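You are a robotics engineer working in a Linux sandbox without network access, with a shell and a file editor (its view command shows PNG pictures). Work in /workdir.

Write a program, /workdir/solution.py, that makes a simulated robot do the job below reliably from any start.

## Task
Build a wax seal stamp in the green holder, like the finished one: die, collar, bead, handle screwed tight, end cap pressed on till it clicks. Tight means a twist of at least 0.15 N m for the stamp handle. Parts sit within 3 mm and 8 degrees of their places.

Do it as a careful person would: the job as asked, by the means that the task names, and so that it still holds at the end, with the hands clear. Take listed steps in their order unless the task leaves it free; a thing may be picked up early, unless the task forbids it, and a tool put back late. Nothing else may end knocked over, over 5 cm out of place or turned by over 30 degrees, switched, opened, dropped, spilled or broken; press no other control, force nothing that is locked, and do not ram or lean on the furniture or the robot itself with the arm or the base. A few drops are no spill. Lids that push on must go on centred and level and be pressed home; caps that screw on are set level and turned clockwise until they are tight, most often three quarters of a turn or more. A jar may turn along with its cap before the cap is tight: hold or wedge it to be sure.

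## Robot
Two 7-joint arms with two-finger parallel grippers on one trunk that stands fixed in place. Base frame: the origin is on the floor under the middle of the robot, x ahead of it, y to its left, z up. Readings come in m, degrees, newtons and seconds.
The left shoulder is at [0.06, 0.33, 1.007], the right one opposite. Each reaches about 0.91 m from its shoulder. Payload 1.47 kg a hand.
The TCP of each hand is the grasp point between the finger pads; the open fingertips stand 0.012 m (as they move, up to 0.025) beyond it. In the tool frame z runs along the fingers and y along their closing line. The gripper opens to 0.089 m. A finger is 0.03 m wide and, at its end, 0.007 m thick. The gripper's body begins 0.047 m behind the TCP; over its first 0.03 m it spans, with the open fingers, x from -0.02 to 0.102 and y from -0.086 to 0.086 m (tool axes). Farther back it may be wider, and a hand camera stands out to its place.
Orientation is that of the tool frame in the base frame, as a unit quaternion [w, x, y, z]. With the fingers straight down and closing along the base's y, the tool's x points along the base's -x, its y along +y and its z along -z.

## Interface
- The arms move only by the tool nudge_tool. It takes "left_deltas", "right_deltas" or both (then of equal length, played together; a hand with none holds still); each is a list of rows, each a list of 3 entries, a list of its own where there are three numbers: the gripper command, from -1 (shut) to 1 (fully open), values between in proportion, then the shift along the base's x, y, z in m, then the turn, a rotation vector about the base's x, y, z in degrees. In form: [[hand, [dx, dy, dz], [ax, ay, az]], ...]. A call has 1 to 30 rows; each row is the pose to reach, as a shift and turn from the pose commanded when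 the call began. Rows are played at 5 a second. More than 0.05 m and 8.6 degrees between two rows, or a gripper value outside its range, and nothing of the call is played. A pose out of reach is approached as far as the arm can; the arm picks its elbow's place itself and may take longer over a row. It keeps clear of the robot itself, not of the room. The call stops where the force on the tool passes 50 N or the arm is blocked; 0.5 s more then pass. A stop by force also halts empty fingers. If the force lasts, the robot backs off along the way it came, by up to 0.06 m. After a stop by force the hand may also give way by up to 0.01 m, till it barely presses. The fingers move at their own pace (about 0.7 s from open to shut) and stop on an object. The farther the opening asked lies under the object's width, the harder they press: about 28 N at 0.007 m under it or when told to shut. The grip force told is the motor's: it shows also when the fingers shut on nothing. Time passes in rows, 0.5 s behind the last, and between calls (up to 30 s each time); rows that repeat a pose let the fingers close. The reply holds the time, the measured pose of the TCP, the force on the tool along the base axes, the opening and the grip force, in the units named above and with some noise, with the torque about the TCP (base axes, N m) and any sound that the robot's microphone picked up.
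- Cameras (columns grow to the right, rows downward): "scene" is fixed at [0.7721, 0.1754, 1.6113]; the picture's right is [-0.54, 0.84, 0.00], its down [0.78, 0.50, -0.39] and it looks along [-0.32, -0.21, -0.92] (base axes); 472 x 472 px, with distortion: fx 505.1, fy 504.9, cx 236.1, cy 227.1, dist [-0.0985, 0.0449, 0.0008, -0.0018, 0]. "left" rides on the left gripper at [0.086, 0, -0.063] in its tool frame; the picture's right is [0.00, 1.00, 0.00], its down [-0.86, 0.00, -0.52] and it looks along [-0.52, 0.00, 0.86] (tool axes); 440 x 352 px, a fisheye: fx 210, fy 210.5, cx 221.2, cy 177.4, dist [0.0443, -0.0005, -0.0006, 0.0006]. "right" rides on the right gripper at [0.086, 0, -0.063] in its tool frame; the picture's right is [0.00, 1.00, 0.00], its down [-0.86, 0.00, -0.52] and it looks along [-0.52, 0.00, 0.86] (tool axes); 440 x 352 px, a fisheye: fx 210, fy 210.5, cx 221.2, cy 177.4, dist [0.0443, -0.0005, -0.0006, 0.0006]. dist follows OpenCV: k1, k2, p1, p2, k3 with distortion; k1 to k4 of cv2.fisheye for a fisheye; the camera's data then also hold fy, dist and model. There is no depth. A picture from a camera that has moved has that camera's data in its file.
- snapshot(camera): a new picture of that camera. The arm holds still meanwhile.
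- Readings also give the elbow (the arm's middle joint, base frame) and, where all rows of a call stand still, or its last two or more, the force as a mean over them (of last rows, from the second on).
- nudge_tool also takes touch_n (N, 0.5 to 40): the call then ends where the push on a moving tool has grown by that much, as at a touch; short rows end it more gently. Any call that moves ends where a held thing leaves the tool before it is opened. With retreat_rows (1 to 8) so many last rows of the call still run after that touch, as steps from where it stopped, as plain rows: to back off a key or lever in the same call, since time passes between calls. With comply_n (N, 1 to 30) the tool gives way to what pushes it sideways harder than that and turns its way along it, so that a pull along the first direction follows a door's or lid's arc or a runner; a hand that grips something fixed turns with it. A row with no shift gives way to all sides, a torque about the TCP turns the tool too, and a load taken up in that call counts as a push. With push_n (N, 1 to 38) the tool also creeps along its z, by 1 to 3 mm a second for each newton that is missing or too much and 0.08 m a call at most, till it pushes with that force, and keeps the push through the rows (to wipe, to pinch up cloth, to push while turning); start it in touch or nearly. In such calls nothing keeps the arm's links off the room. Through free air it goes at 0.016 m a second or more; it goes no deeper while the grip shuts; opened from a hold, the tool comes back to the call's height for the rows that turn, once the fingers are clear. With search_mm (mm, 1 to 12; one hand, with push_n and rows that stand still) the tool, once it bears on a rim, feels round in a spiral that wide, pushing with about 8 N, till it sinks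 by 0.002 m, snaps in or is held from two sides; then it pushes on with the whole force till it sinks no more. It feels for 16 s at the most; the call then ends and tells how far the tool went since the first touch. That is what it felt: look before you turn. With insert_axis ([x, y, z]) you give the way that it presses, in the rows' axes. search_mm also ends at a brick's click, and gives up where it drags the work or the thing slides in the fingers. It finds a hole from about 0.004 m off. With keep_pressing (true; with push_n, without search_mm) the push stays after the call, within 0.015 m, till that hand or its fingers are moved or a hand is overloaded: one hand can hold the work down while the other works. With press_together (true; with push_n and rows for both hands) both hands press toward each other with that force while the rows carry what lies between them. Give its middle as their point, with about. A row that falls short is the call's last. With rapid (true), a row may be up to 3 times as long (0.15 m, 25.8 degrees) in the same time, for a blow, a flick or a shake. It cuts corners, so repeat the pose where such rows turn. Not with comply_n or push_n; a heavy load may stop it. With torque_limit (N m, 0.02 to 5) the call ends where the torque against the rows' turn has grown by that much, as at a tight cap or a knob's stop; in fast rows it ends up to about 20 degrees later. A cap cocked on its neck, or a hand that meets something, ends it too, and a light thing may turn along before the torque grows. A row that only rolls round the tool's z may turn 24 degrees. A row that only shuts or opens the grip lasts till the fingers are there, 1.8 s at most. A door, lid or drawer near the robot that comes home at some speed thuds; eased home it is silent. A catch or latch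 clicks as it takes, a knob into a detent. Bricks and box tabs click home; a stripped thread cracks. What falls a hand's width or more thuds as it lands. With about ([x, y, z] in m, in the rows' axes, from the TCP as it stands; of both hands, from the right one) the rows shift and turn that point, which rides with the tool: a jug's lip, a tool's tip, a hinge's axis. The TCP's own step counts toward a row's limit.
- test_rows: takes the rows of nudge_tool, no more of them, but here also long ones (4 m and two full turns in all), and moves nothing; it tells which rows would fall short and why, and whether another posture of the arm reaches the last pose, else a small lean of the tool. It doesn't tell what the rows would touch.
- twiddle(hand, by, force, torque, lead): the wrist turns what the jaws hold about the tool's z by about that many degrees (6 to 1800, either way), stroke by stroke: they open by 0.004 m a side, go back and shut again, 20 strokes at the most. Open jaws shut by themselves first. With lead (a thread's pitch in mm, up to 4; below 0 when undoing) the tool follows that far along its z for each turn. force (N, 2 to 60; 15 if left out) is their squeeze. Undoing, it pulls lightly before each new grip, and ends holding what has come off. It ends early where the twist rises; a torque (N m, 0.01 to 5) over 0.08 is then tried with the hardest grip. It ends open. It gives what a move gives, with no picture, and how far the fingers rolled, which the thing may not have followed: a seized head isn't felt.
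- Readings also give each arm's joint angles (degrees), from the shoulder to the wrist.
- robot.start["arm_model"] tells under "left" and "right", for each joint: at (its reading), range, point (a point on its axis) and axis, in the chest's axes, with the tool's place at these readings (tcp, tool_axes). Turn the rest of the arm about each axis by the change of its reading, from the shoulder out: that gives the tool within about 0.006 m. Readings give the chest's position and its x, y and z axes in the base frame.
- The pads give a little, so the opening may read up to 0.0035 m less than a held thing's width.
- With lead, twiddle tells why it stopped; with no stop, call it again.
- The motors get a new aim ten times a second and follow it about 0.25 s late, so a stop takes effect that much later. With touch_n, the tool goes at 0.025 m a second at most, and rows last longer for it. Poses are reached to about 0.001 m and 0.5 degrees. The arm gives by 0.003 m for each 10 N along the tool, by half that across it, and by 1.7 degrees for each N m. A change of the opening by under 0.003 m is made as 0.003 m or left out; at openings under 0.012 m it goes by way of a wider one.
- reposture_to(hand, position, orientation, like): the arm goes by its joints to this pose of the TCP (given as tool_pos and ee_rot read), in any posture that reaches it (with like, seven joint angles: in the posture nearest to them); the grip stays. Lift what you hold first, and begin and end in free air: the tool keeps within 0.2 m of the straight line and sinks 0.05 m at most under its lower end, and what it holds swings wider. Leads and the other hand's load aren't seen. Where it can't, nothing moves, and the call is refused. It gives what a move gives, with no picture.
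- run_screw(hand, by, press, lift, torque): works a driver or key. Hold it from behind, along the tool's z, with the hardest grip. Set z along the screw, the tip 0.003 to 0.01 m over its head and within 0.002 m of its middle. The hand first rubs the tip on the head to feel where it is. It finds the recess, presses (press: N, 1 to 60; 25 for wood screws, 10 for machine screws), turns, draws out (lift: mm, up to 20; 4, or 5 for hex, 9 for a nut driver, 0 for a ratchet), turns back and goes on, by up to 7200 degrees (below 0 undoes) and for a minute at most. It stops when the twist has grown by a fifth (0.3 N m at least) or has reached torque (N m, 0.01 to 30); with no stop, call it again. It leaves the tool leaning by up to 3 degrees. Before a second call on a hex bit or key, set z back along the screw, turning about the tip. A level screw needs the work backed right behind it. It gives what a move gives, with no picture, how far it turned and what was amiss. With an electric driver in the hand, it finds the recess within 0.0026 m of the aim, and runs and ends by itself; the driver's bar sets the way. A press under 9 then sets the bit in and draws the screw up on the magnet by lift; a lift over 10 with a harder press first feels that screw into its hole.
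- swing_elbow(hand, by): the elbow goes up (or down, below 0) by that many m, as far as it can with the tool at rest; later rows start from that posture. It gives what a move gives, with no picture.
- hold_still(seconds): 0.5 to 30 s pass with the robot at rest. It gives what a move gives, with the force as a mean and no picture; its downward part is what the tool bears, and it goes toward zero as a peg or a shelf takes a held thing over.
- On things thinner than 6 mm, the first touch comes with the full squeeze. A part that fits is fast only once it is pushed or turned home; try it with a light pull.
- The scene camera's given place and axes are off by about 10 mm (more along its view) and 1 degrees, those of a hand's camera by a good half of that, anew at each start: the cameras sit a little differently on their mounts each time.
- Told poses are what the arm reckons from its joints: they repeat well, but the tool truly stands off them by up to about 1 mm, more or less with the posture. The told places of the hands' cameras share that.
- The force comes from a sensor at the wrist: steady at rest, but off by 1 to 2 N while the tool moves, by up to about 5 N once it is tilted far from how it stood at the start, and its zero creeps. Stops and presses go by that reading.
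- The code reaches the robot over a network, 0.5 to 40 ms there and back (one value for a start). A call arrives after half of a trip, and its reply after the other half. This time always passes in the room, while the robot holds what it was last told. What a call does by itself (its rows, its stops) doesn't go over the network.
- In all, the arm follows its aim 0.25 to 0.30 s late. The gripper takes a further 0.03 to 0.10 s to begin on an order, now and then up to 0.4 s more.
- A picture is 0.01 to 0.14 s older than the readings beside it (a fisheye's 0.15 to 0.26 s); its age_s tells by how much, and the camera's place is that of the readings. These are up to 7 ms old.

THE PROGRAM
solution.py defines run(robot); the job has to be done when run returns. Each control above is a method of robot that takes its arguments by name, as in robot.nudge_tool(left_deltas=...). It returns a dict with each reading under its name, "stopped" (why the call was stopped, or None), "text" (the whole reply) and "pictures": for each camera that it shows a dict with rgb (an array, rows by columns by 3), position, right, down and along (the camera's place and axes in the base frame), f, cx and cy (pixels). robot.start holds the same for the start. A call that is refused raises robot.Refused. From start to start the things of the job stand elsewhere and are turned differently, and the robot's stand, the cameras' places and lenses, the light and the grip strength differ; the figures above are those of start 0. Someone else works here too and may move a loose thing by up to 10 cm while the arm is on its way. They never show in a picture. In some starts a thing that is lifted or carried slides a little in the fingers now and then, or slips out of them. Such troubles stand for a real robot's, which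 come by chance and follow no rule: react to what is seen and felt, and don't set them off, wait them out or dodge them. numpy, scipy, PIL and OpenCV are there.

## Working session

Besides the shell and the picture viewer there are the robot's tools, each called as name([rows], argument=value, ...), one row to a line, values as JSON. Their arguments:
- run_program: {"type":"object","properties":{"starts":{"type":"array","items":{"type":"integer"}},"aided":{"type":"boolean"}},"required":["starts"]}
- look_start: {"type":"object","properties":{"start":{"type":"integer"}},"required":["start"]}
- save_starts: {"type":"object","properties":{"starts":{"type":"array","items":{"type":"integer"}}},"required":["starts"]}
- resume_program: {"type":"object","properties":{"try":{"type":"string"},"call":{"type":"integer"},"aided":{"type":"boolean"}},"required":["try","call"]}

Start 0 reads:
clock: 0.0
left_tool_pos: [0.4229, 0.1875, 1.0652]
left_ee_rot: [0.0, 0.0, 1.0, 0.001]
left_force: [0.0, 0.0, 0.0]
left_wrist_torque: [0.0, 0.0, 0.0]
left_grip_width: 0.0888
left_grasp_force: 0.0
left_joint angles: [72.6, -24.6, -41.4, 117.9, -16.2, 81.4, -143.6]
left_elbow: [0.0681, 0.4219, 1.2901]
right_tool_pos: [0.4703, -0.1971, 1.0605]
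right_ee_rot: [0.001, 0.001, 1.0, 0.001]
right_force: [0.0, 0.0, 0.0]
right_wrist_torque: [0.0, 0.0, 0.0]
right_grip_width: 0.0888
right_grasp_force: 0.1
right_joint angles: [96.0, -27.2, -63.3, 110.6, -24.3, 82.9, -141.3]
right_elbow: [0.118, -0.437, 1.278]
chest position: [0.0001, -0.0001, 1.007]
chest axes: [[1.0, -0.0002, 0.0], [0.0002, 1.0, 0.0], [0.0, 0.0, 1.0]]
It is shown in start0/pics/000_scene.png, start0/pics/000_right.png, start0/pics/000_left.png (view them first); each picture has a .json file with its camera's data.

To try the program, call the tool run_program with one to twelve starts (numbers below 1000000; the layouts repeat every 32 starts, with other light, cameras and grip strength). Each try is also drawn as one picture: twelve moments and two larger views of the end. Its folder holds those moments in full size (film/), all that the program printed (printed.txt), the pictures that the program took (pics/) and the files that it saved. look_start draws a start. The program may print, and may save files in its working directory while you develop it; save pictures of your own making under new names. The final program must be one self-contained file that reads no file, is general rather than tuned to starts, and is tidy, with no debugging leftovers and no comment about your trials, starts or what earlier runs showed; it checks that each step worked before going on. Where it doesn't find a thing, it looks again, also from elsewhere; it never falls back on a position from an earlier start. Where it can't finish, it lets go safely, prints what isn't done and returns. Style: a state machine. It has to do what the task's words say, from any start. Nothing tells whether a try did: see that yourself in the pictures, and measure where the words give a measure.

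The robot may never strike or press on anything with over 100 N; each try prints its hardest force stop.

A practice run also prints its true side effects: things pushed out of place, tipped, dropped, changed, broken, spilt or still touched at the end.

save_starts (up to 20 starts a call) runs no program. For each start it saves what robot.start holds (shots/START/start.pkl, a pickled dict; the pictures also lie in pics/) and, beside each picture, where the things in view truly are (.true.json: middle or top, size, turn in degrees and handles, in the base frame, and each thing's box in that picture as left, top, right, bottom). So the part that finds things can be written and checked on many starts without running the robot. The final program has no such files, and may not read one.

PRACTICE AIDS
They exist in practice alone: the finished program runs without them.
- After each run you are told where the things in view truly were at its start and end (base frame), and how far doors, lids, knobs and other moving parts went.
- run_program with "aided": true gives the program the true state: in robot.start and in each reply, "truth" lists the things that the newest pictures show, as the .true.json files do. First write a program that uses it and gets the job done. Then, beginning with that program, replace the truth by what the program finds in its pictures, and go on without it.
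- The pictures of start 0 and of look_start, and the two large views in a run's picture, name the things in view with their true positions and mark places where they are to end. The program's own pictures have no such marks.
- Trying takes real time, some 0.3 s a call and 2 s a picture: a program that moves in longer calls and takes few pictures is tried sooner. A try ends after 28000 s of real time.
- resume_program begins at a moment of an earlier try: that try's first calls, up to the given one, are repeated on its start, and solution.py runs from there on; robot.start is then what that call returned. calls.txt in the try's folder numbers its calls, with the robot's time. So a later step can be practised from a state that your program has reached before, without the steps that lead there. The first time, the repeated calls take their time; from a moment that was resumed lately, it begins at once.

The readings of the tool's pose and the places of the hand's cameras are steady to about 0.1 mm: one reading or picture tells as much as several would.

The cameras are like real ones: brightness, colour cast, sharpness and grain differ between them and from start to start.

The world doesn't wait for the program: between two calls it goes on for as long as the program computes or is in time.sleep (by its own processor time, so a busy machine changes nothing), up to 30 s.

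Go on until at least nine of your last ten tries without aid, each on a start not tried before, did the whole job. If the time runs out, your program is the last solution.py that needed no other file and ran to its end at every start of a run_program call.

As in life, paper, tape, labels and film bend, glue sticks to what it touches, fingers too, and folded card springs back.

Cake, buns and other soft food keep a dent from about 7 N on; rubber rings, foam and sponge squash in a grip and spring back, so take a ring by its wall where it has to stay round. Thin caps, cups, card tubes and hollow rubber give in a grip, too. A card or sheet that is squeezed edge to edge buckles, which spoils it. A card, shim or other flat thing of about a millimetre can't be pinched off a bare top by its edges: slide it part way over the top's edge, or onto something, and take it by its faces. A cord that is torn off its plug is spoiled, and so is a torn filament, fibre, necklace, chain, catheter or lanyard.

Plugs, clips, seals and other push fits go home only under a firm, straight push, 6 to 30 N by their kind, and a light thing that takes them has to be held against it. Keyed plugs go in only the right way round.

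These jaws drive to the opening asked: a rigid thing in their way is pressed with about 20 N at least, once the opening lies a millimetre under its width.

```bash
cd /workdir && ls -laR . | head -50 && cat start0/pics/*.json && nproc && python3 -c "import cv2, numpy, scipy; print(cv2.__version__, numpy.__version__, scipy.__version__)"
```

```text
.:
total 16
drwxr-xr-x  4 agent agent 4096 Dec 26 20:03 .
drwxr-xr-x 22 root  root  4096 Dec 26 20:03 ..
drwxr-xr-x  2 agent agent 4096 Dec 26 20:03 pics
drwxr-xr-x  3 agent agent 4096 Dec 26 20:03 start0

./pics:
total 8
drwxr-xr-x 2 agent agent 4096 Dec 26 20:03 .
drwxr-xr-x 4 agent agent 4096 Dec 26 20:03 ..

./start0:
total 12
drwxr-xr-x 3 agent agent 4096 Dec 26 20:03 .
drwxr-xr-x 4 agent agent 4096 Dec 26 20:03 ..
drwxr-xr-x 2 agent agent 4096 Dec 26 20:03 pics

./start0/pics:
total 844
drwxr-xr-x 2 agent agent   4096 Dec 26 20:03 .
drwxr-xr-x 3 agent agent   4096 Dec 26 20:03 ..
-rw-r--r-- 1 agent agent    273 Jan  1  1970 000_left.json
-rw-r--r-- 1 agent agent 242919 Jan  1  1970 000_left.png
-rw-r--r-- 1 agent agent    273 Jan  1  1970 000_right.json
-rw-r--r-- 1 agent agent 228869 Jan  1  1970 000_right.png
-rw-r--r-- 1 agent agent    276 Jan  1  1970 000_scene.json
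-rw-r--r-- 1 agent agent 366796 Jan  1  1970 000_scene.png
{"position": [0.3366, 0.1884, 1.1283], "right": [0.0026, 1.0, 0.0002], "down": [0.8561, -0.0023, 0.5168], "along": [0.5168, -0.0011, -0.8561], "f": 210.0, "cx": 221.2, "cy": 177.4, "fy": 210.5, "dist": [0.0443, -0.0005, -0.0006, 0.0006], "model": "fisheye", "age_s": 0.197}{"position": [0.3848, -0.1974, 1.1238], "right": [0.0031, 1.0, 0.001], "down": [0.8552, -0.0031, 0.5182], "along": [0.5182, -0.0008, -0.8552], "f": 210.0, "cx": 221.2, "cy": 177.4, "fy": 210.5, "dist": [0.0443, -0.0005, -0.0006, 0.0006], "model": "fisheye", "age_s": 0.246}{"position": [0.7721, 0.1754, 1.6113], "right": [-0.5378, 0.8431, 0.0], "down": [0.778, 0.4963, -0.3853], "along": [-0.3248, -0.2072, -0.9228], "f": 505.1, "cx": 236.1, "cy": 227.1, "fy": 504.9, "dist": [-0.0985, 0.0449, 0.0008, -0.0018, 0], "model": "radial", "age_s": 0.104}2
4.12.0 2.3.5 1.16.1
```

View /workdir/start0/pics/000_scene.png

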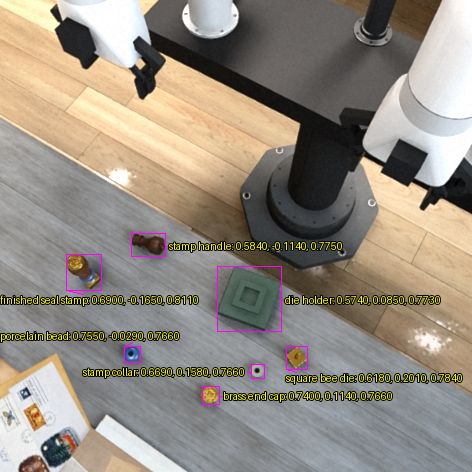

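View /workdir/start0/pics/000_right.png

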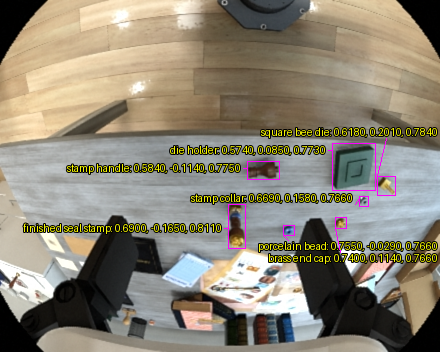

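View /workdir/start0/pics/000_left.png

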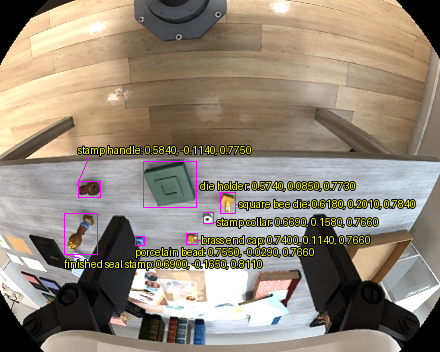

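save_starts(starts=[0,1,2,3,4,5,6,7,8,9,10,11,12,13,14,15])

```text
shots/0: start.pkl, pics/000_scene.true.json, pics/000_right.true.json, pics/000_left.true.json
shots/1: start.pkl, pics/000_scene.true.json, pics/000_right.true.json, pics/000_left.true.json
shots/2: start.pkl, pics/000_scene.true.json, pics/000_right.true.json, pics/000_left.true.json
shots/3: start.pkl, pics/000_scene.true.json, pics/000_right.true.json, pics/000_left.true.json
shots/4: start.pkl, pics/000_scene.true.json, pics/000_right.true.json, pics/000_left.true.json
shots/5: start.pkl, pics/000_scene.true.json, pics/000_right.true.json, pics/000_left.true.json
shots/6: start.pkl, pics/000_scene.true.json, pics/000_right.true.json, pics/000_left.true.json
shots/7: start.pkl, pics/000_scene.true.json, pics/000_right.true.json, pics/000_left.true.json
shots/8: start.pkl, pics/000_scene.true.json, pics/000_right.true.json, pics/000_left.true.json
shots/9: start.pkl, pics/000_scene.true.json, pics/000_right.true.json, pics/000_left.true.json
shots/10: start.pkl, pics/000_scene.true.json, pics/000_right.true.json, pics/000_left.true.json
shots/11: start.pkl, pics/000_scene.true.json, pics/000_right.true.json, pics/000_left.true.json
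shots/12: start.pkl, pics/000_scene.true.json, pics/000_right.true.json, pics/000_left.true.json
shots/13: start.pkl, pics/000_scene.true.json, pics/000_right.true.json, pics/000_left.true.json
shots/14: start.pkl, pics/000_scene.true.json, pics/000_right.true.json, pics/000_left.true.json
shots/15: start.pkl, pics/000_scene.true.json, pics/000_right.true.json, pics/000_left.true.json
```

```bash
cd /workdir && ls shots/0 shots/0/pics && cat shots/0/pics/000_scene.true.json && python3 -c "
import pickle
s=pickle.load(open('shots/0/start.pkl','rb'))
for k,v in s.items():
    if k=='pictures':
        for c,p in v.items(): print(c,{a:(b if a!='rgb' else b.shape) for a,b in p.items()})
    else: print(k,repr(v))
"
```

```text
shots/0:
pics
start.pkl

shots/0/pics:
000_left.json
000_left.png
000_left.true.json
000_right.json
000_right.png
000_right.true.json
000_scene.json
000_scene.png
000_scene.true.json
{"time_s": 0.0, "things": [{"name": "die holder", "centre": [0.574, 0.085, 0.773], "size": [0.085, 0.085, 0.027], "yaw": 12.0, "tilt": 0, "foot_top_z": [0.76, 0.787], "box": [217, 266, 281, 331]}, {"name": "square bee die", "centre": [0.618, 0.201, 0.784], "size": [0.025, 0.025, 0.049], "yaw": 67.0, "tilt": 0, "foot_top_z": [0.76, 0.809], "box": [286, 346, 307, 369]}, {"name": "stamp collar", "centre": [0.669, 0.158, 0.766], "size": [0.021, 0.021, 0.012], "yaw": 174.0, "tilt": 0, "foot_top_z": [0.76, 0.772], "box": [251, 364, 264, 378]}, {"name": "porcelain bead", "centre": [0.755, -0.029, 0.766], "size": [0.026, 0.026, 0.013], "yaw": 69.0, "tilt": 0, "foot_top_z": [0.76, 0.773], "box": [124, 346, 140, 362]}, {"name": "stamp handle", "centre": [0.584, -0.114, 0.775], "size": [0.032, 0.032, 0.058], "yaw": -77.0, "tilt": 82, "foot_top_z": [0.755, 0.795], "box": [131, 233,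 165, 256]}, {"name": "brass end cap", "centre": [0.74, 0.114, 0.766], "size": [0.027, 0.027, 0.012], "yaw": -140.0, "tilt": 0, "foot_top_z": [0.76, 0.772], "box": [202, 386, 219, 404]}, {"name": "finished seal stamp", "centre": [0.69, -0.165, 0.811], "size": [0.032, 0.032, 0.102], "yaw": -100.0, "tilt": 0, "foot_top_z": [0.76, 0.862], "box": [66, 254, 101, 290]}]}stopped None
text 'clock: 0.0\nleft_tool_pos: [0.4229, 0.1875, 1.0652]\nleft_ee_rot: [0.0, 0.0, 1.0, 0.001]\nleft_force: [0.0, 0.0, 0.0]\nleft_wrist_torque: [0.0, 0.0, 0.0]\nleft_grip_width: 0.0888\nleft_grasp_force: 0.0\nleft_joint angles: [72.6, -24.6, -41.4, 117.9, -16.2, 81.4, -143.6]\nleft_elbow: [0.0681, 0.4219, 1.2901]\nright_tool_pos: [0.4703, -0.1971, 1.0605]\nright_ee_rot: [0.001, 0.001, 1.0, 0.001]\nright_force: [0.0, 0.0, 0.0]\nright_wrist_torque: [0.0, 0.0, 0.0]\nright_grip_width: 0.0888\nright_grasp_force: 0.1\nright_joint angles: [96.0, -27.2, -63.3, 110.6, -24.3, 82.9, -141.3]\nright_elbow: [0.118, -0.437, 1.278]\nchest position: [0.0001, -0.0001, 1.007]\nchest axes: [[1.0, -0.0002, 0.0], [0.0002, 1.0, 0.0], [0.0, 0.0, 1.0]]'
clock 0.0
left_tool_pos [0.4229, 0.1875, 1.0652]
left_ee_rot [0.0, 0.0, 1.0, 0.001]
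left_force [0.0, 0.0, 0.0]
left_wrist_torque [0.0, 0.0, 0.0]
left_grip_width 0.0888
left_grasp_force 0.0
left_joint angles [72.6, -24.6, -41.4, 117.9, -16.2, 81.4, -143.6]
left_elbow [0.0681, 0.4219, 1.2901]
right_tool_pos [0.4703, -0.1971, 1.0605]
right_ee_rot [0.001, 0.001, 1.0, 0.001]
right_force [0.0, 0.0, 0.0]
right_wrist_torque [0.0, 0.0, 0.0]
right_grip_width 0.0888
right_grasp_force 0.1
right_joint angles [96.0, -27.2, -63.3, 110.6, -24.3, 82.9, -141.3]
right_elbow [0.118, -0.437, 1.278]
chest position [0.0001, -0.0001, 1.007]
chest axes [[1.0, -0.0002, 0.0], [0.0002, 1.0, 0.0], [0.0, 0.0, 1.0]]
scene {'position': array([0.7721, 0.1754, 1.6113]), 'right': array([-0.5378,  0.8431,  0.    ]), 'down': array([ 0.778 ,  0.4963, -0.3853]), 'along': array([-0.3248, -0.2072, -0.9228]), 'f': 505.1, 'cx': 236.1, 'cy': 227.1, 'fy': 504.9, 'dist': array([-0.0985,  0.0449,  0.0008, -0.0018,  0.    ]), 'model': 'radial', 'age_s': 0.104, 'rgb': (472, 472, 3)}
right {'position': array([ 0.3848, -0.1974,  1.1238]), 'right': array([0.0031, 1.    , 0.001 ]), 'down': array([ 0.8552, -0.0031,  0.5182]), 'along': array([ 5.182e-01, -8.000e-04, -8.552e-01]), 'f': 210.0, 'cx': 221.2, 'cy': 177.4, 'fy': 210.5, 'dist': array([ 0.0443, -0.0005, -0.0006,  0.0006]), 'model': 'fisheye', 'age_s': 0.246, 'rgb': (352, 440, 3)}
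left {'position': array([0.3366, 0.1884, 1.1283]), 'right': array([2.6e-03, 1.0e+00, 2.0e-04]), 'down': array([ 0.8561, -0.0023,  0.5168]), 'along': array([ 0.5168, -0.0011, -0.8561]), 'f': 210.0, 'cx': 221.2, 'cy': 177.4, 'fy': 210.5, 'dist': array([ 0.0443, -0.0005, -0.0006,  0.0006]), 'model': 'fisheye', 'age_s': 0.197, 'rgb': (352, 440, 3)}
arm_model {'left': {'at': [72.6, -24.55, -41.41, 117.94, -16.18, 81.37, -143.64], 'range': [[-175.0, 175.0], [-116.0, 118.0], [-175.0, 175.0], [-3.0, 181.0], [-175.0, 175.0], [-95.0, 178.0], [-175.0, 175.0]], 'point': [[0.06, 0.33, 0.0], [0.06, 0.33, 0.0], [0.0236, 0.4462, 0.2665], [0.0674, 0.4224, 0.2829], [0.3619, 0.2323, 0.3048], [0.3619, 0.2323, 0.3048], [0.4231, 0.1874, 0.2078]], 'axis': [[0.0, 0.0, -1.0], [0.9542, 0.2991, 0.0], [0.1243, -0.3965, -0.9096], [0.5358, 0.7984, -0.2748], [-0.7961, 0.5861, 0.1508], [0.593, 0.8052, 0.0006], [0.0002, -0.0009, 1.0]], 'slides': [False, False, False, False, False, False, False], 'tcp': [0.423, 0.1875, 0.058], 'tool_axes': [[-1.0, 0.0002, 0.0002], [0.0002, 1.0, 0.0009], [-0.0002, 0.0009, -1.0]]}, 'right': {'at': [95.98, -27.19, -63.28, 110.64, -24.26, 82.92, -141.33], 'range': [[-175.0, 175.0], [-116.0, 118.0], [-175.0, 175.0], [-3.0, 181.0], [-175.0, 175.0], [-95.0, 178.0], [-175.0, 175.0]], 'point': [[0.06, -0.33, 0.0], [0.06, -0.33, 0.0], [0.0739, -0.4632, 0.2606], [0.1184, -0.4374, 0.2714], [0.4106, -0.2448, 0.3], [0.4106, -0.2448, 0.3], [0.4701, -0.1972, 0.2032]], 'axis': [[0.0, 0.0, 1.0], [-0.9946, -0.1041, 0.0], [0.0476, -0.4545, 0.8895], [-0.5299, 0.7434, 0.4082], [0.7756, 0.6194, -0.1212], [-0.624, 0.7814, 0.0004], [0.0014, 0.0016, -1.0]], 'slides': [False, False, False, False, False, False, False], 'tcp': [0.4704, -0.197, 0.0534], 'tool_axes': [[-1.0, 0.001, -0.0014], [0.001, 1.0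, 0.0016], [0.0014, 0.0016, -1.0]]}}
```

save_starts(starts=[16,17,18,19,20,21,22,23,24,25,26,27,28,29,30,31])

```text
shots/16: start.pkl, pics/000_scene.true.json, pics/000_right.true.json, pics/000_left.true.json
shots/17: start.pkl, pics/000_scene.true.json, pics/000_right.true.json, pics/000_left.true.json
shots/18: start.pkl, pics/000_scene.true.json, pics/000_right.true.json, pics/000_left.true.json
shots/19: start.pkl, pics/000_scene.true.json, pics/000_right.true.json, pics/000_left.true.json
shots/20: start.pkl, pics/000_scene.true.json, pics/000_right.true.json, pics/000_left.true.json
shots/21: start.pkl, pics/000_scene.true.json, pics/000_right.true.json, pics/000_left.true.json
shots/22: start.pkl, pics/000_scene.true.json, pics/000_right.true.json, pics/000_left.true.json
shots/23: start.pkl, pics/000_scene.true.json, pics/000_right.true.json, pics/000_left.true.json
shots/24: start.pkl, pics/000_scene.true.json, pics/000_right.true.json, pics/000_left.true.json
shots/25: start.pkl, pics/000_scene.true.json, pics/000_right.true.json, pics/000_left.true.json
shots/26: start.pkl, pics/000_scene.true.json, pics/000_right.true.json, pics/000_left.true.json
shots/27: start.pkl, pics/000_scene.true.json, pics/000_right.true.json, pics/000_left.true.json
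shots/28: start.pkl, pics/000_scene.true.json, pics/000_right.true.json, pics/000_left.true.json
shots/29: start.pkl, pics/000_scene.true.json, pics/000_right.true.json, pics/000_left.true.json
shots/30: start.pkl, pics/000_scene.true.json, pics/000_right.true.json, pics/000_left.true.json
shots/31: start.pkl, pics/000_scene.true.json, pics/000_right.true.json, pics/000_left.true.json
```

```bash
cd /workdir && mkdir -p dev && cat > dev/list.py <<'E'
import json,pickle,numpy as np
for s in range(32):
    T={}
    for c in ['scene','left','right']:
        for t in json.load(open(f'shots/{s}/pics/000_{c}.true.json'))['things']:
            T.setdefault(t['name'],t)
    st=pickle.load(open(f'shots/{s}/start.pkl','rb'))
    print('==',s,st['left_tool_pos'],st['right_tool_pos'],st['chest position'],np.round(st['pictures']['scene']['position'],2), st['pictures']['scene']['rgb'].shape)
    for n,t in T.items():
        print('   %-22s'%n,t['centre'],t['size'],t['yaw'],t['tilt'],t['foot_top_z'])
E
python3 dev/list.py
```

```text
== 0 [0.4229, 0.1875, 1.0652] [0.4703, -0.1971, 1.0605] [0.0001, -0.0001, 1.007] [0.77 0.18 1.61] (472, 472, 3)
   die holder             [0.574, 0.085, 0.773] [0.085, 0.085, 0.027] 12.0 0 [0.76, 0.787]
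   square bee die         [0.618, 0.201, 0.784] [0.025, 0.025, 0.049] 67.0 0 [0.76, 0.809]
   stamp collar           [0.669, 0.158, 0.766] [0.021, 0.021, 0.012] 174.0 0 [0.76, 0.772]
   porcelain bead         [0.755, -0.029, 0.766] [0.026, 0.026, 0.013] 69.0 0 [0.76, 0.773]
   stamp handle           [0.584, -0.114, 0.775] [0.032, 0.032, 0.058] -77.0 82 [0.755, 0.795]
   brass end cap          [0.74, 0.114, 0.766] [0.027, 0.027, 0.012] -140.0 0 [0.76, 0.772]
   finished seal stamp    [0.69, -0.165, 0.811] [0.032, 0.032, 0.102] -100.0 0 [0.76, 0.862]
== 1 [0.3886, 0.5597, 1.0801] [0.3824, -0.2606, 1.1132] [-0.0, 0.0, 1.0072] [0.9  0.02 2.15] (472, 472, 3)
   die holder             [0.691, -0.096, 0.773] [0.085, 0.085, 0.027] 67.0 0 [0.76, 0.787]
   square bee die         [0.69, -0.186, 0.784] [0.025, 0.025, 0.049] -4.0 0 [0.76, 0.809]
   stamp collar           [0.735, 0.062, 0.766] [0.021, 0.021, 0.012] 43.0 0 [0.76, 0.772]
   porcelain bead         [0.61, 0.177, 0.766] [0.026, 0.026, 0.013] 165.0 0 [0.76, 0.773]
   stamp handle           [0.621, -0.249, 0.775] [0.032, 0.032, 0.058] 140.0 82 [0.755, 0.795]
   brass end cap          [0.678, 0.033, 0.766] [0.027, 0.027, 0.012] -95.0 0 [0.76, 0.772]
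   finished seal stamp    [0.69, -0.265, 0.811] [0.032, 0.032, 0.102] -100.0 0 [0.76, 0.862]
== 2 [0.34, 0.617, 1.0277] [0.3767, -0.1085, 1.073] [-0.0, -0.0001, 1.0069] [0.55 0.08 1.85] (472, 472, 3)
   die holder             [0.64, 0.057, 0.773] [0.085, 0.085, 0.027] 113.0 0 [0.76, 0.787]
   square bee die         [0.631, 0.191, 0.784] [0.025, 0.025, 0.049] 125.0 0 [0.76, 0.809]
   stamp collar           [0.746, 0.203, 0.766] [0.021, 0.021, 0.012] -93.0 0 [0.76, 0.772]
   porcelain bead         [0.706, 0.254, 0.766] [0.026, 0.026, 0.013] -84.0 0 [0.76, 0.773]
   stamp handle           [0.639, -0.18, 0.775] [0.032, 0.032, 0.058] 116.0 82 [0.755, 0.795]
   brass end cap          [0.753, -0.008, 0.766] [0.027, 0.027, 0.012] 20.0 0 [0.76, 0.772]
   finished seal stamp    [0.69, -0.115, 0.811] [0.032, 0.032, 0.102] -100.0 0 [0.76, 0.862]
== 3 [0.3983, 0.2351, 1.0698] [0.4517, -0.1022, 1.0353] [-0.0, -0.0, 1.0068] [0.65 0.08 1.68] (472, 472, 3)
   die holder             [0.665, 0.036, 0.773] [0.085, 0.085, 0.027] 173.0 0 [0.76, 0.787]
   square bee die         [0.657, 0.26, 0.784] [0.025, 0.025, 0.049] -177.0 0 [0.76, 0.809]
   stamp collar           [0.712, 0.241, 0.766] [0.021, 0.021, 0.012] -174.0 0 [0.76, 0.772]
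   porcelain bead         [0.78, 0.027, 0.766] [0.026, 0.026, 0.013] 76.0 0 [0.76, 0.773]
   stamp handle           [0.563, 0.186, 0.775] [0.032, 0.032, 0.058] -140.0 82 [0.755, 0.795]
   brass end cap          [0.635, 0.157, 0.766] [0.027, 0.027, 0.012] 34.0 0 [0.76, 0.772]
   finished seal stamp    [0.69, -0.115, 0.811] [0.032, 0.032, 0.102] -100.0 0 [0.76, 0.862]
== 4 [0.379, 0.0992, 1.1131] [0.4181, -0.1982, 1.0203] [0.0001, -0.0001, 1.0071] [ 0.62 -0.23  1.65] (472, 472, 3)
   die holder             [0.66, 0.046, 0.773] [0.085, 0.085, 0.027] -136.0 0 [0.76, 0.787]
   square bee die         [0.715, -0.108, 0.784] [0.025, 0.025, 0.049] -168.0 0 [0.76, 0.809]
   stamp collar           [0.575, -0.287, 0.766] [0.021, 0.021, 0.012] -165.0 0 [0.76, 0.772]
   porcelain bead         [0.641, -0.087, 0.766] [0.026, 0.026, 0.013] -102.0 0 [0.76, 0.773]
   stamp handle           [0.545, -0.067, 0.775] [0.032, 0.032, 0.058] 136.0 82 [0.755, 0.795]
   brass end cap          [0.634, -0.159, 0.766] [0.027, 0.027, 0.012] 105.0 0 [0.76, 0.772]
   finished seal stamp    [0.64, -0.315, 0.811] [0.032, 0.032, 0.102] -100.0 0 [0.76, 0.862]
== 5 [0.3832, 0.5662, 1.0858] [0.4683, -0.3334, 1.018] [0.0, -0.0, 1.0072] [ 0.64 -0.18  1.82] (472, 472, 3)
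   die holder             [0.668, -0.024, 0.773] [0.085, 0.085, 0.027] 69.0 0 [0.76, 0.787]
   square bee die         [0.647, 0.084, 0.784] [0.025, 0.025, 0.049] -77.0 0 [0.76, 0.809]
   stamp collar           [0.611, -0.14, 0.766] [0.021, 0.021, 0.012] 47.0 0 [0.76, 0.772]
   porcelain bead         [0.616, 0.153, 0.766] [0.026, 0.026, 0.013] -175.0 0 [0.76, 0.773]
   stamp handle           [0.68, -0.13, 0.775] [0.032, 0.032, 0.058] -54.0 82 [0.755, 0.795]
   brass end cap          [0.686, 0.134, 0.766] [0.027, 0.027, 0.012] -66.0 0 [0.76, 0.772]
   finished seal stamp    [0.69, -0.215, 0.811] [0.032, 0.032, 0.102] -100.0 0 [0.76, 0.862]
== 6 [0.3696, 0.1285, 1.0976] [0.4452, -0.6738, 0.9838] [0.0001, -0.0001, 1.007] [0.68 0.06 1.78] (472, 472, 3)
   die holder             [0.626, 0.067, 0.773] [0.085, 0.085, 0.027] -92.0 0 [0.76, 0.787]
   square bee die         [0.645, -0.047, 0.784] [0.025, 0.025, 0.049] 155.0 0 [0.76, 0.809]
   stamp collar           [0.706, 0.121, 0.766] [0.021, 0.021, 0.012] 93.0 0 [0.76, 0.772]
   porcelain bead         [0.745, -0.223, 0.766] [0.026, 0.026, 0.013] -170.0 0 [0.76, 0.773]
   stamp handle           [0.611, -0.199, 0.775] [0.032, 0.032, 0.058] 169.0 82 [0.755, 0.795]
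   brass end cap          [0.723, -0.082, 0.766] [0.027, 0.027, 0.012] -34.0 0 [0.76, 0.772]
== 7 [0.3798, 0.2643, 1.1136] [0.3788, -0.0985, 1.0719] [0.0001, -0.0001, 1.0069] [0.8  0.04 1.65] (472, 472, 3)
   die holder             [0.715, 0.124, 0.773] [0.085, 0.085, 0.027] -71.0 0 [0.76, 0.787]
   square bee die         [0.619, 0.118, 0.784] [0.025, 0.025, 0.049] 156.0 0 [0.76, 0.809]
   stamp collar           [0.544, 0.068, 0.766] [0.021, 0.021, 0.012] -30.0 0 [0.76, 0.772]
   porcelain bead         [0.543, 0.015, 0.766] [0.026, 0.026, 0.013] -117.0 0 [0.76, 0.773]
   stamp handle           [0.771, 0.003, 0.775] [0.032, 0.032, 0.058] 107.0 82 [0.755, 0.795]
   brass end cap          [0.63, 0.234, 0.766] [0.027, 0.027, 0.012] -129.0 0 [0.76, 0.772]
   finished seal stamp    [0.69, -0.015, 0.811] [0.032, 0.032, 0.102] -100.0 0 [0.76, 0.862]
== 8 [0.3683, 0.1335, 1.1059] [0.3838, -0.2586, 1.0628] [0.0, -0.0, 1.007] [0.73 0.03 1.63] (472, 472, 3)
   die holder             [0.648, -0.08, 0.773] [0.085, 0.085, 0.027] 76.0 0 [0.76, 0.787]
   square bee die         [0.601, 0.033, 0.784] [0.025, 0.025, 0.049] -2.0 0 [0.76, 0.809]
   stamp collar           [0.573, -0.232, 0.766] [0.021, 0.021, 0.012] 131.0 0 [0.76, 0.772]
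   porcelain bead         [0.692, 0.069, 0.766] [0.026, 0.026, 0.013] -43.0 0 [0.76, 0.773]
   stamp handle           [0.533, 0.031, 0.775] [0.032, 0.032, 0.058] 4.0 82 [0.755, 0.795]
   brass end cap          [0.622, 0.11, 0.766] [0.027, 0.027, 0.012] -50.0 0 [0.76, 0.772]
   finished seal stamp    [0.69, -0.165, 0.811] [0.032, 0.032, 0.102] -100.0 0 [0.76, 0.862]
== 9 [0.4269, 0.179, 1.0176] [0.4325, -0.1648, 1.06] [0.0001, 0.0, 1.007] [0.82 0.03 1.63] (472, 472, 3)
   die holder             [0.648, -0.117, 0.773] [0.085, 0.085, 0.027] 92.0 0 [0.76, 0.787]
   square bee die         [0.572, -0.009, 0.784] [0.025, 0.025, 0.049] -53.0 0 [0.76, 0.809]
   stamp collar           [0.574, 0.13, 0.766] [0.021, 0.021, 0.012] 20.0 0 [0.76, 0.772]
   porcelain bead         [0.767, -0.135, 0.766] [0.026, 0.026, 0.013] 79.0 0 [0.76, 0.773]
   stamp handle           [0.706, 0.075, 0.775] [0.032, 0.032, 0.058] -78.0 82 [0.755, 0.795]
   brass end cap          [0.583, -0.245, 0.766] [0.027, 0.027, 0.012] -67.0 0 [0.76, 0.772]
   finished seal stamp    [0.69, -0.215, 0.811] [0.032, 0.032, 0.102] -100.0 0 [0.76, 0.862]
== 10 [0.4391, 0.1458, 1.0388] [0.4174, -0.1992, 1.0293] [0.0, -0.0001, 1.0071] [ 0.6  -0.06  1.67] (472, 472, 3)
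   die holder             [0.685, -0.019, 0.773] [0.085, 0.085, 0.027] 92.0 0 [0.76, 0.787]
   square bee die         [0.566, -0.054, 0.784] [0.025, 0.025, 0.049] 51.0 0 [0.76, 0.809]
   stamp collar           [0.56, -0.142, 0.766] [0.021, 0.021, 0.012] -173.0 0 [0.76, 0.772]
   porcelain bead         [0.552, -0.285, 0.766] [0.026, 0.026, 0.013] -169.0 0 [0.76, 0.773]
   stamp handle           [0.756, -0.136, 0.775] [0.032, 0.032, 0.058] -74.0 82 [0.755, 0.795]
   brass end cap          [0.688, -0.183, 0.766] [0.027, 0.027, 0.012] 177.0 0 [0.76, 0.772]
   finished seal stamp    [0.69, -0.265, 0.811] [0.032, 0.032, 0.102] -100.0 0 [0.76, 0.862]
== 11 [0.4456, 0.1259, 1.0602] [0.3505, -0.1747, 1.1096] [-0.0001, -0.0, 1.0072] [0.77 0.01 1.63] (472, 472, 3)
   die holder             [0.662, -0.096, 0.773] [0.085, 0.085, 0.027] -155.0 0 [0.76, 0.787]
   square bee die         [0.562, -0.007, 0.784] [0.025, 0.025, 0.049] 83.0 0 [0.76, 0.809]
   stamp collar           [0.548, 0.083, 0.766] [0.021, 0.021, 0.012] -30.0 0 [0.76, 0.772]
   porcelain bead         [0.572, -0.187, 0.766] [0.026, 0.026, 0.013] 19.0 0 [0.76, 0.773]
   stamp handle           [0.685, -0.204, 0.775] [0.032, 0.032, 0.058] 91.0 82 [0.755, 0.795]
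   brass end cap          [0.519, -0.142, 0.766] [0.027, 0.027, 0.012] -65.0 0 [0.76, 0.772]
   finished seal stamp    [0.64, -0.315, 0.811] [0.032, 0.032, 0.102] -100.0 0 [0.76, 0.862]
== 12 [0.3644, 0.1432, 1.0938] [0.4078, -0.2185, 1.0678] [-0.0, 0.0001, 1.007] [ 0.74 -0.06  1.63] (472, 472, 3)
   die holder             [0.626, -0.1, 0.773] [0.085, 0.085, 0.027] 52.0 0 [0.76, 0.787]
   square bee die         [0.73, 0.051, 0.784] [0.025, 0.025, 0.049] -131.0 0 [0.76, 0.809]
   stamp collar           [0.658, 0.064, 0.766] [0.021, 0.021, 0.012] 29.0 0 [0.76, 0.772]
   porcelain bead         [0.588, 0.217, 0.766] [0.026, 0.026, 0.013] 89.0 0 [0.76, 0.773]
   stamp handle           [0.57, 0.124, 0.775] [0.032, 0.032, 0.058] 87.0 82 [0.755, 0.795]
   brass end cap          [0.593, -0.002, 0.766] [0.027, 0.027, 0.012] -95.0 0 [0.76, 0.772]
   finished seal stamp    [0.64, -0.215, 0.811] [0.032, 0.032, 0.102] -100.0 0 [0.76, 0.862]
== 13 [0.4226, 0.1904, 1.0506] [0.418, -0.1986, 1.0276] [0.0002, 0.0001, 1.0069] [ 0.79 -0.02  1.62] (472, 472, 3)
   die holder             [0.687, 0.004, 0.773] [0.085, 0.085, 0.027] 149.0 0 [0.76, 0.787]
   square bee die         [0.527, -0.162, 0.784] [0.025, 0.025, 0.049] 65.0 0 [0.76, 0.809]
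   stamp collar           [0.589, -0.107, 0.766] [0.021, 0.021, 0.012] -141.0 0 [0.76, 0.772]
   porcelain bead         [0.713, 0.138, 0.766] [0.026, 0.026, 0.013] -131.0 0 [0.76, 0.773]
   stamp handle           [0.571, 0.012, 0.775] [0.032, 0.032, 0.058] -87.0 82 [0.755, 0.795]
   brass end cap          [0.536, 0.138, 0.766] [0.027, 0.027, 0.012] 149.0 0 [0.76, 0.772]
   finished seal stamp    [0.64, -0.165, 0.811] [0.032, 0.032, 0.102] -100.0 0 [0.76, 0.862]
== 14 [0.4549, 0.2082, 1.0085] [0.4562, -0.6608, 1.0939] [0.0001, 0.0002, 1.0071] [ 0.56 -0.41  1.83] (472, 472, 3)
   die holder             [0.654, 0.148, 0.773] [0.085, 0.085, 0.027] -167.0 0 [0.76, 0.787]
   square bee die         [0.572, -0.257, 0.784] [0.025, 0.025, 0.049] 138.0 0 [0.76, 0.809]
   stamp collar           [0.733, -0.091, 0.766] [0.021, 0.021, 0.012] -26.0 0 [0.76, 0.772]
   porcelain bead         [0.563, 0.042, 0.766] [0.026, 0.026, 0.013] -105.0 0 [0.76, 0.773]
   stamp handle           [0.599, -0.057, 0.775] [0.032, 0.032, 0.058] 53.0 82 [0.755, 0.795]
   brass end cap          [0.73, 0.051, 0.766] [0.027, 0.027, 0.012] 118.0 0 [0.76, 0.772]
== 15 [0.4179, 0.1991, 1.0871] [0.4335, -0.1614, 1.0526] [0.0001, 0.0001, 1.0071] [0.71 0.02 1.68] (472, 472, 3)
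   die holder             [0.605, -0.119, 0.773] [0.085, 0.085, 0.027] 79.0 0 [0.76, 0.787]
   square bee die         [0.652, 0.161, 0.784] [0.025, 0.025, 0.049] 153.0 0 [0.76, 0.809]
   stamp collar           [0.726, 0.139, 0.766] [0.021, 0.021, 0.012] 54.0 0 [0.76, 0.772]
   porcelain bead         [0.649, 0.059, 0.766] [0.026, 0.026, 0.013] -169.0 0 [0.76, 0.773]
   stamp handle           [0.722, 0.043, 0.775] [0.032, 0.032, 0.058] 54.0 82 [0.755, 0.795]
   brass end cap          [0.756, -0.131, 0.766] [0.027, 0.027, 0.012] -92.0 0 [0.76, 0.772]
   finished seal stamp    [0.69, -0.115, 0.811] [0.032, 0.032, 0.102] -100.0 0 [0.76, 0.862]
== 16 [0.4516, 0.2138, 1.0287] [0.4718, -0.2568, 1.0246] [0.0001, -0.0, 1.0072] [ 0.55 -0.13  1.7 ] (472, 472, 3)
   die holder             [0.657, 0.206, 0.773] [0.085, 0.085, 0.027] -34.0 0 [0.76, 0.787]
   square bee die         [0.627, -0.091, 0.784] [0.025, 0.025, 0.049] -152.0 0 [0.76, 0.809]
   stamp collar           [0.687, -0.15, 0.766] [0.021, 0.021, 0.012] 45.0 0 [0.76, 0.772]
   porcelain bead         [0.659, 0.051, 0.766] [0.026, 0.026, 0.013] 25.0 0 [0.76, 0.773]
   stamp handle           [0.608, -0.266, 0.775] [0.032, 0.032, 0.058] -179.0 82 [0.755, 0.795]
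   brass end cap          [0.552, -0.005, 0.766] [0.027, 0.027, 0.012] 177.0 0 [0.76, 0.772]
   finished seal stamp    [0.69, -0.215, 0.811] [0.032, 0.032, 0.102] -100.0 0 [0.76, 0.862]
== 17 [0.3704, 0.1278, 1.0959] [0.3517, -0.6048, 1.0971] [-0.0, 0.0001, 1.007] [ 0.53 -0.14  1.81] (472, 472, 3)
   die holder             [0.622, -0.002, 0.773] [0.085, 0.085, 0.027] 32.0 0 [0.76, 0.787]
   square bee die         [0.608, -0.141, 0.784] [0.025, 0.025, 0.049] 32.0 0 [0.76, 0.809]
   stamp collar           [0.725, -0.113, 0.766] [0.021, 0.021, 0.012] 49.0 0 [0.76, 0.772]
   porcelain bead         [0.584, -0.223, 0.766] [0.026, 0.026, 0.013] -148.0 0 [0.76, 0.773]
   stamp handle           [0.541, 0.11, 0.775] [0.032, 0.032, 0.058] 101.0 82 [0.755, 0.795]
   brass end cap          [0.599, 0.117, 0.766] [0.027, 0.027, 0.012] -127.0 0 [0.76, 0.772]
== 18 [0.4299, 0.1703, 1.0738] [0.3519, -0.1707, 1.1021] [-0.0001, -0.0001, 1.0069] [0.63 0.03 1.67] (472, 472, 3)
   die holder             [0.691, -0.032, 0.773] [0.085, 0.085, 0.027] -137.0 0 [0.76, 0.787]
   square bee die         [0.562, -0.003, 0.784] [0.025, 0.025, 0.049] 3.0 0 [0.76, 0.809]
   stamp collar           [0.561, 0.084, 0.766] [0.021, 0.021, 0.012] -35.0 0 [0.76, 0.772]
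   porcelain bead         [0.63, -0.261, 0.766] [0.026, 0.026, 0.013] -65.0 0 [0.76, 0.773]
   stamp handle           [0.651, -0.157, 0.775] [0.032, 0.032, 0.058] 57.0 82 [0.755, 0.795]
   brass end cap          [0.569, -0.163, 0.766] [0.027, 0.027, 0.012] -36.0 0 [0.76, 0.772]
== 19 [0.368, 0.2811, 1.0863] [0.4498, -0.1088, 1.0068] [0.0001, -0.0, 1.0071] [0.75 0.05 1.61] (472, 472, 3)
   die holder             [0.565, 0.115, 0.773] [0.085, 0.085, 0.027] -88.0 0 [0.76, 0.787]
   square bee die         [0.55, -0.014, 0.784] [0.025, 0.025, 0.049] -136.0 0 [0.76, 0.809]
   stamp collar           [0.609, 0.235, 0.766] [0.021, 0.021, 0.012] 44.0 0 [0.76, 0.772]
   porcelain bead         [0.513, -0.081, 0.766] [0.026, 0.026, 0.013] 150.0 0 [0.76, 0.773]
   stamp handle           [0.671, 0.028, 0.775] [0.032, 0.032, 0.058] 77.0 82 [0.755, 0.795]
   brass end cap          [0.662, 0.121, 0.766] [0.027, 0.027, 0.012] 119.0 0 [0.76, 0.772]
   finished seal stamp    [0.64, -0.115, 0.811] [0.032, 0.032, 0.102] -100.0 0 [0.76, 0.862]
== 20 [0.5484, 0.3568, 1.0338] [0.3695, -0.1276, 1.0921] [0.0, 0.0001, 1.0071] [0.66 0.15 1.72] (472, 472, 3)
   die holder             [0.676, 0.07, 0.773] [0.085, 0.085, 0.027] -165.0 0 [0.76, 0.787]
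   square bee die         [0.568, 0.111, 0.784] [0.025, 0.025, 0.049] 158.0 0 [0.76, 0.809]
   stamp collar           [0.607, -0.09, 0.766] [0.021, 0.021, 0.012] 68.0 0 [0.76, 0.772]
   porcelain bead         [0.693, -0.077, 0.766] [0.026, 0.026, 0.013] -59.0 0 [0.76, 0.773]
   stamp handle           [0.64, 0.19, 0.775] [0.032, 0.032, 0.058] -173.0 82 [0.755, 0.795]
   brass end cap          [0.683, -0.153, 0.766] [0.027, 0.027, 0.012] -142.0 0 [0.76, 0.772]
   finished seal stamp    [0.69, -0.215, 0.811] [0.032, 0.032, 0.102] -100.0 0 [0.76, 0.862]
== 21 [0.3695, 0.1302, 1.0784] [0.4232, -0.2738, 1.0191] [0.0001, 0.0, 1.007] [ 0.64 -0.32  1.61] (472, 472, 3)
   die holder             [0.6, -0.06, 0.773] [0.085, 0.085, 0.027] 77.0 0 [0.76, 0.787]
   square bee die         [0.705, -0.091, 0.784] [0.025, 0.025, 0.049] -167.0 0 [0.76, 0.809]
   stamp collar           [0.559, -0.178, 0.766] [0.021, 0.021, 0.012] -138.0 0 [0.76, 0.772]
   porcelain bead         [0.62, 0.149, 0.766] [0.026, 0.026, 0.013] -148.0 0 [0.76, 0.773]
   stamp handle           [0.754, -0.017, 0.775] [0.032, 0.032, 0.058] -74.0 82 [0.755, 0.795]
   brass end cap          [0.614, 0.063, 0.766] [0.027, 0.027, 0.012] -98.0 0 [0.76, 0.772]
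   finished seal stamp    [0.69, -0.165, 0.811] [0.032, 0.032, 0.102] -100.0 0 [0.76, 0.862]
== 22 [0.3679, 0.1336, 1.0955] [0.3691, -0.1297, 1.0765] [0.0, -0.0001, 1.007] [0.64 0.06 1.71] (472, 472, 3)
   die holder             [0.696, -0.076, 0.773] [0.085, 0.085, 0.027] -67.0 0 [0.76, 0.787]
   square bee die         [0.633, 0.028, 0.784] [0.025, 0.025, 0.049] 135.0 0 [0.76, 0.809]
   stamp collar           [0.573, -0.049, 0.766] [0.021, 0.021, 0.012] -135.0 0 [0.76, 0.772]
   porcelain bead         [0.741, -0.224, 0.766] [0.026, 0.026, 0.013] -78.0 0 [0.76, 0.773]
   stamp handle           [0.674, 0.137, 0.775] [0.032, 0.032, 0.058] 20.0 82 [0.755, 0.795]
   brass end cap          [0.573, -0.098, 0.766] [0.027, 0.027, 0.012] 169.0 0 [0.76, 0.772]
   finished seal stamp    [0.69, -0.215, 0.811] [0.032, 0.032, 0.102] -100.0 0 [0.76, 0.862]
== 23 [0.46, 0.2541, 1.0182] [0.4267, -0.1788, 1.0162] [0.0, -0.0, 1.0071] [ 0.58 -0.02  1.69] (472, 472, 3)
   die holder             [0.632, 0.098, 0.773] [0.085, 0.085, 0.027] 119.0 0 [0.76, 0.787]
   square bee die         [0.727, 0.191, 0.784] [0.025, 0.025, 0.049] 32.0 0 [0.76, 0.809]
   stamp collar           [0.598, -0.074, 0.766] [0.021, 0.021, 0.012] -163.0 0 [0.76, 0.772]
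   porcelain bead         [0.669, -0.05, 0.766] [0.026, 0.026, 0.013] 54.0 0 [0.76, 0.773]
   stamp handle           [0.764, -0.08, 0.775] [0.032, 0.032, 0.058] 30.0 82 [0.755, 0.795]
   brass end cap          [0.606, 0.19, 0.766] [0.027, 0.027, 0.012] -97.0 0 [0.76, 0.772]
   finished seal stamp    [0.69, -0.115, 0.811] [0.032, 0.032, 0.102] -100.0 0 [0.76, 0.862]
== 24 [0.4367, 0.1548, 1.0498] [0.4221, -0.1899, 1.0693] [0.0001, 0.0001, 1.0069] [ 0.53 -0.22  1.62] (472, 472, 3)
   die holder             [0.593, -0.033, 0.773] [0.085, 0.085, 0.027] 86.0 0 [0.76, 0.787]
   square bee die         [0.605, -0.168, 0.784] [0.025, 0.025, 0.049] -6.0 0 [0.76, 0.809]
   stamp collar           [0.599, 0.045, 0.766] [0.021, 0.021, 0.012] -50.0 0 [0.76, 0.772]
   porcelain bead         [0.539, -0.222, 0.766] [0.026, 0.026, 0.013] -166.0 0 [0.76, 0.773]
   stamp handle           [0.715, -0.097, 0.775] [0.032, 0.032, 0.058] 73.0 82 [0.755, 0.795]
   brass end cap          [0.492, 0.062, 0.766] [0.027, 0.027, 0.012] 124.0 0 [0.76, 0.772]
   finished seal stamp    [0.64, -0.265, 0.811] [0.032, 0.032, 0.102] -100.0 0 [0.76, 0.862]
== 25 [0.4458, 0.2312, 1.0128] [0.375, -0.1125, 1.0929] [0.0, 0.0, 1.007] [0.45 0.1  1.65] (472, 472, 3)
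   die holder             [0.581, -0.016, 0.773] [0.085, 0.085, 0.027] 153.0 0 [0.76, 0.787]
   square bee die         [0.681, 0.2, 0.784] [0.025, 0.025, 0.049] -10.0 0 [0.76, 0.809]
   stamp collar           [0.613, 0.182, 0.766] [0.021, 0.021, 0.012] -107.0 0 [0.76, 0.772]
   porcelain bead         [0.717, -0.03, 0.766] [0.026, 0.026, 0.013] 151.0 0 [0.76, 0.773]
   stamp handle           [0.719, 0.134, 0.775] [0.032, 0.032, 0.058] 128.0 82 [0.755, 0.795]
   brass end cap          [0.607, 0.11, 0.766] [0.027, 0.027, 0.012] 33.0 0 [0.76, 0.772]
   finished seal stamp    [0.64, -0.165, 0.811] [0.032, 0.032, 0.102] -100.0 0 [0.76, 0.862]
== 26 [0.3872, 0.0572, 1.0788] [0.3852, -0.2555, 1.0574] [-0.0001, -0.0, 1.0072] [ 0.4  -0.02  1.68] (472, 472, 3)
   die holder             [0.547, -0.186, 0.773] [0.085, 0.085, 0.027] 116.0 0 [0.76, 0.787]
   square bee die         [0.602, -0.011, 0.784] [0.025, 0.025, 0.049] -6.0 0 [0.76, 0.809]
   stamp collar           [0.67, -0.053, 0.766] [0.021, 0.021, 0.012] 18.0 0 [0.76, 0.772]
   porcelain bead         [0.624, 0.084, 0.766] [0.026, 0.026, 0.013] -22.0 0 [0.76, 0.773]
   stamp handle           [0.725, -0.074, 0.775] [0.032, 0.032, 0.058] 113.0 82 [0.755, 0.795]
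   brass end cap          [0.61, 0.232, 0.766] [0.027, 0.027, 0.012] -72.0 0 [0.76, 0.772]
   finished seal stamp    [0.64, -0.215, 0.811] [0.032, 0.032, 0.102] -100.0 0 [0.76, 0.862]
== 27 [0.4238, 0.1856, 1.0092] [0.428, -0.1763, 1.0764] [-0.0001, 0.0001, 1.007] [ 0.66 -0.05  1.68] (472, 472, 3)
   die holder             [0.608, -0.069, 0.773] [0.085, 0.085, 0.027] -171.0 0 [0.76, 0.787]
   square bee die         [0.752, -0.186, 0.784] [0.025, 0.025, 0.049] -4.0 0 [0.76, 0.809]
   stamp collar           [0.647, 0.031, 0.766] [0.021, 0.021, 0.012] 60.0 0 [0.76, 0.772]
   porcelain bead         [0.577, 0.022, 0.766] [0.026, 0.026, 0.013] 34.0 0 [0.76, 0.773]
   stamp handle           [0.723, 0.087, 0.775] [0.032, 0.032, 0.058] 145.0 82 [0.755, 0.795]
   brass end cap          [0.566, 0.11, 0.766] [0.027, 0.027, 0.012] 47.0 0 [0.76, 0.772]
   finished seal stamp    [0.69, -0.165, 0.811] [0.032, 0.032, 0.102] -100.0 0 [0.76, 0.862]
== 28 [0.3796, 0.0951, 1.0857] [0.3589, -0.2913, 1.0923] [0.0, 0.0001, 1.0071] [ 0.62 -0.07  1.71] (472, 472, 3)
   die holder             [0.541, -0.256, 0.773] [0.085, 0.085, 0.027] 76.0 0 [0.76, 0.787]
   square bee die         [0.691, -0.184, 0.784] [0.025, 0.025, 0.049] 72.0 0 [0.76, 0.809]
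   stamp collar           [0.732, 0.119, 0.766] [0.021, 0.021, 0.012] -47.0 0 [0.76, 0.772]
   porcelain bead         [0.538, 0.017, 0.766] [0.026, 0.026, 0.013] 82.0 0 [0.76, 0.773]
   stamp handle           [0.549, -0.102, 0.775] [0.032, 0.032, 0.058] 42.0 82 [0.755, 0.795]
   brass end cap          [0.726, -0.093, 0.766] [0.027, 0.027, 0.012] 25.0 0 [0.76, 0.772]
   finished seal stamp    [0.64, -0.265, 0.811] [0.032, 0.032, 0.102] -100.0 0 [0.76, 0.862]
== 29 [0.3878, 0.2528, 1.0633] [0.3743, -0.1155, 1.0816] [-0.0, 0.0, 1.0069] [0.7  0.17 1.65] (472, 472, 3)
   die holder             [0.626, -0.04, 0.773] [0.085, 0.085, 0.027] 28.0 0 [0.76, 0.787]
   square bee die         [0.727, 0.004, 0.784] [0.025, 0.025, 0.049] 69.0 0 [0.76, 0.809]
   stamp collar           [0.67, 0.139, 0.766] [0.021, 0.021, 0.012] 92.0 0 [0.76, 0.772]
   porcelain bead         [0.554, -0.184, 0.766] [0.026, 0.026, 0.013] -176.0 0 [0.76, 0.773]
   stamp handle           [0.552, 0.133, 0.775] [0.032, 0.032, 0.058] -154.0 82 [0.755, 0.795]
   brass end cap          [0.761, -0.046, 0.766] [0.027, 0.027, 0.012] -73.0 0 [0.76, 0.772]
   finished seal stamp    [0.69, -0.215, 0.811] [0.032, 0.032, 0.102] -100.0 0 [0.76, 0.862]
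== 30 [0.4273, 0.1779, 1.0543] [0.4327, -0.1637, 1.0365] [0.0001, 0.0, 1.007] [0.69 0.11 1.64] (472, 472, 3)
   die holder             [0.643, -0.051, 0.773] [0.085, 0.085, 0.027] 12.0 0 [0.76, 0.787]
   square bee die         [0.56, 0.035, 0.784] [0.025, 0.025, 0.049] 155.0 0 [0.76, 0.809]
   stamp collar           [0.63, 0.046, 0.766] [0.021, 0.021, 0.012] 75.0 0 [0.76, 0.772]
   porcelain bead         [0.684, 0.161, 0.766] [0.026, 0.026, 0.013] 4.0 0 [0.76, 0.773]
   stamp handle           [0.783, -0.061, 0.775] [0.032, 0.032, 0.058] -174.0 82 [0.755, 0.795]
   brass end cap          [0.6, -0.173, 0.766] [0.027, 0.027, 0.012] 7.0 0 [0.76, 0.772]
   finished seal stamp    [0.69, -0.265, 0.811] [0.032, 0.032, 0.102] -100.0 0 [0.76, 0.862]
== 31 [0.3746, 0.1145, 1.0735] [0.4081, -0.2183, 1.041] [-0.0, -0.0, 1.007] [ 0.59 -0.09  1.67] (472, 472, 3)
   die holder             [0.665, -0.105, 0.773] [0.085, 0.085, 0.027] 89.0 0 [0.76, 0.787]
   square bee die         [0.673, 0.045, 0.784] [0.025, 0.025, 0.049] -77.0 0 [0.76, 0.809]
   stamp collar           [0.594, 0.044, 0.766] [0.021, 0.021, 0.012] 67.0 0 [0.76, 0.772]
   porcelain bead         [0.552, -0.147, 0.766] [0.026, 0.026, 0.013] -141.0 0 [0.76, 0.773]
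   stamp handle           [0.519, 0.073, 0.775] [0.032, 0.032, 0.058] -52.0 82 [0.755, 0.795]
   brass end cap          [0.614, 0.141, 0.766] [0.027, 0.027, 0.012] 37.0 0 [0.76, 0.772]
   finished seal stamp    [0.64, -0.215, 0.811] [0.032, 0.032, 0.102] -100.0 0 [0.76, 0.862]
```

```bash
cd /workdir && cat > dev/mont.py <<'E'
import pickle,numpy as np,cv2
for k in range(2):
  for half in range(2):
    ims=[]
    for s in range(k*16+half*8,k*16+half*8+8):
        st=pickle.load(open(f'shots/{s}/start.pkl','rb'))
        im=st['pictures']['scene']['rgb'][:,:,::-1].copy()
        im=cv2.resize(im,(472,472))
        cv2.putText(im,str(s),(5,25),0,1,(0,0,255),2)
        ims.append(im)
    cv2.imwrite(f'dev/m{k*2+half}.png',np.vstack([np.hstack(ims[:4]),np.hstack(ims[4:])]))
E
python3 dev/mont.py
```

```text
(no output)
```

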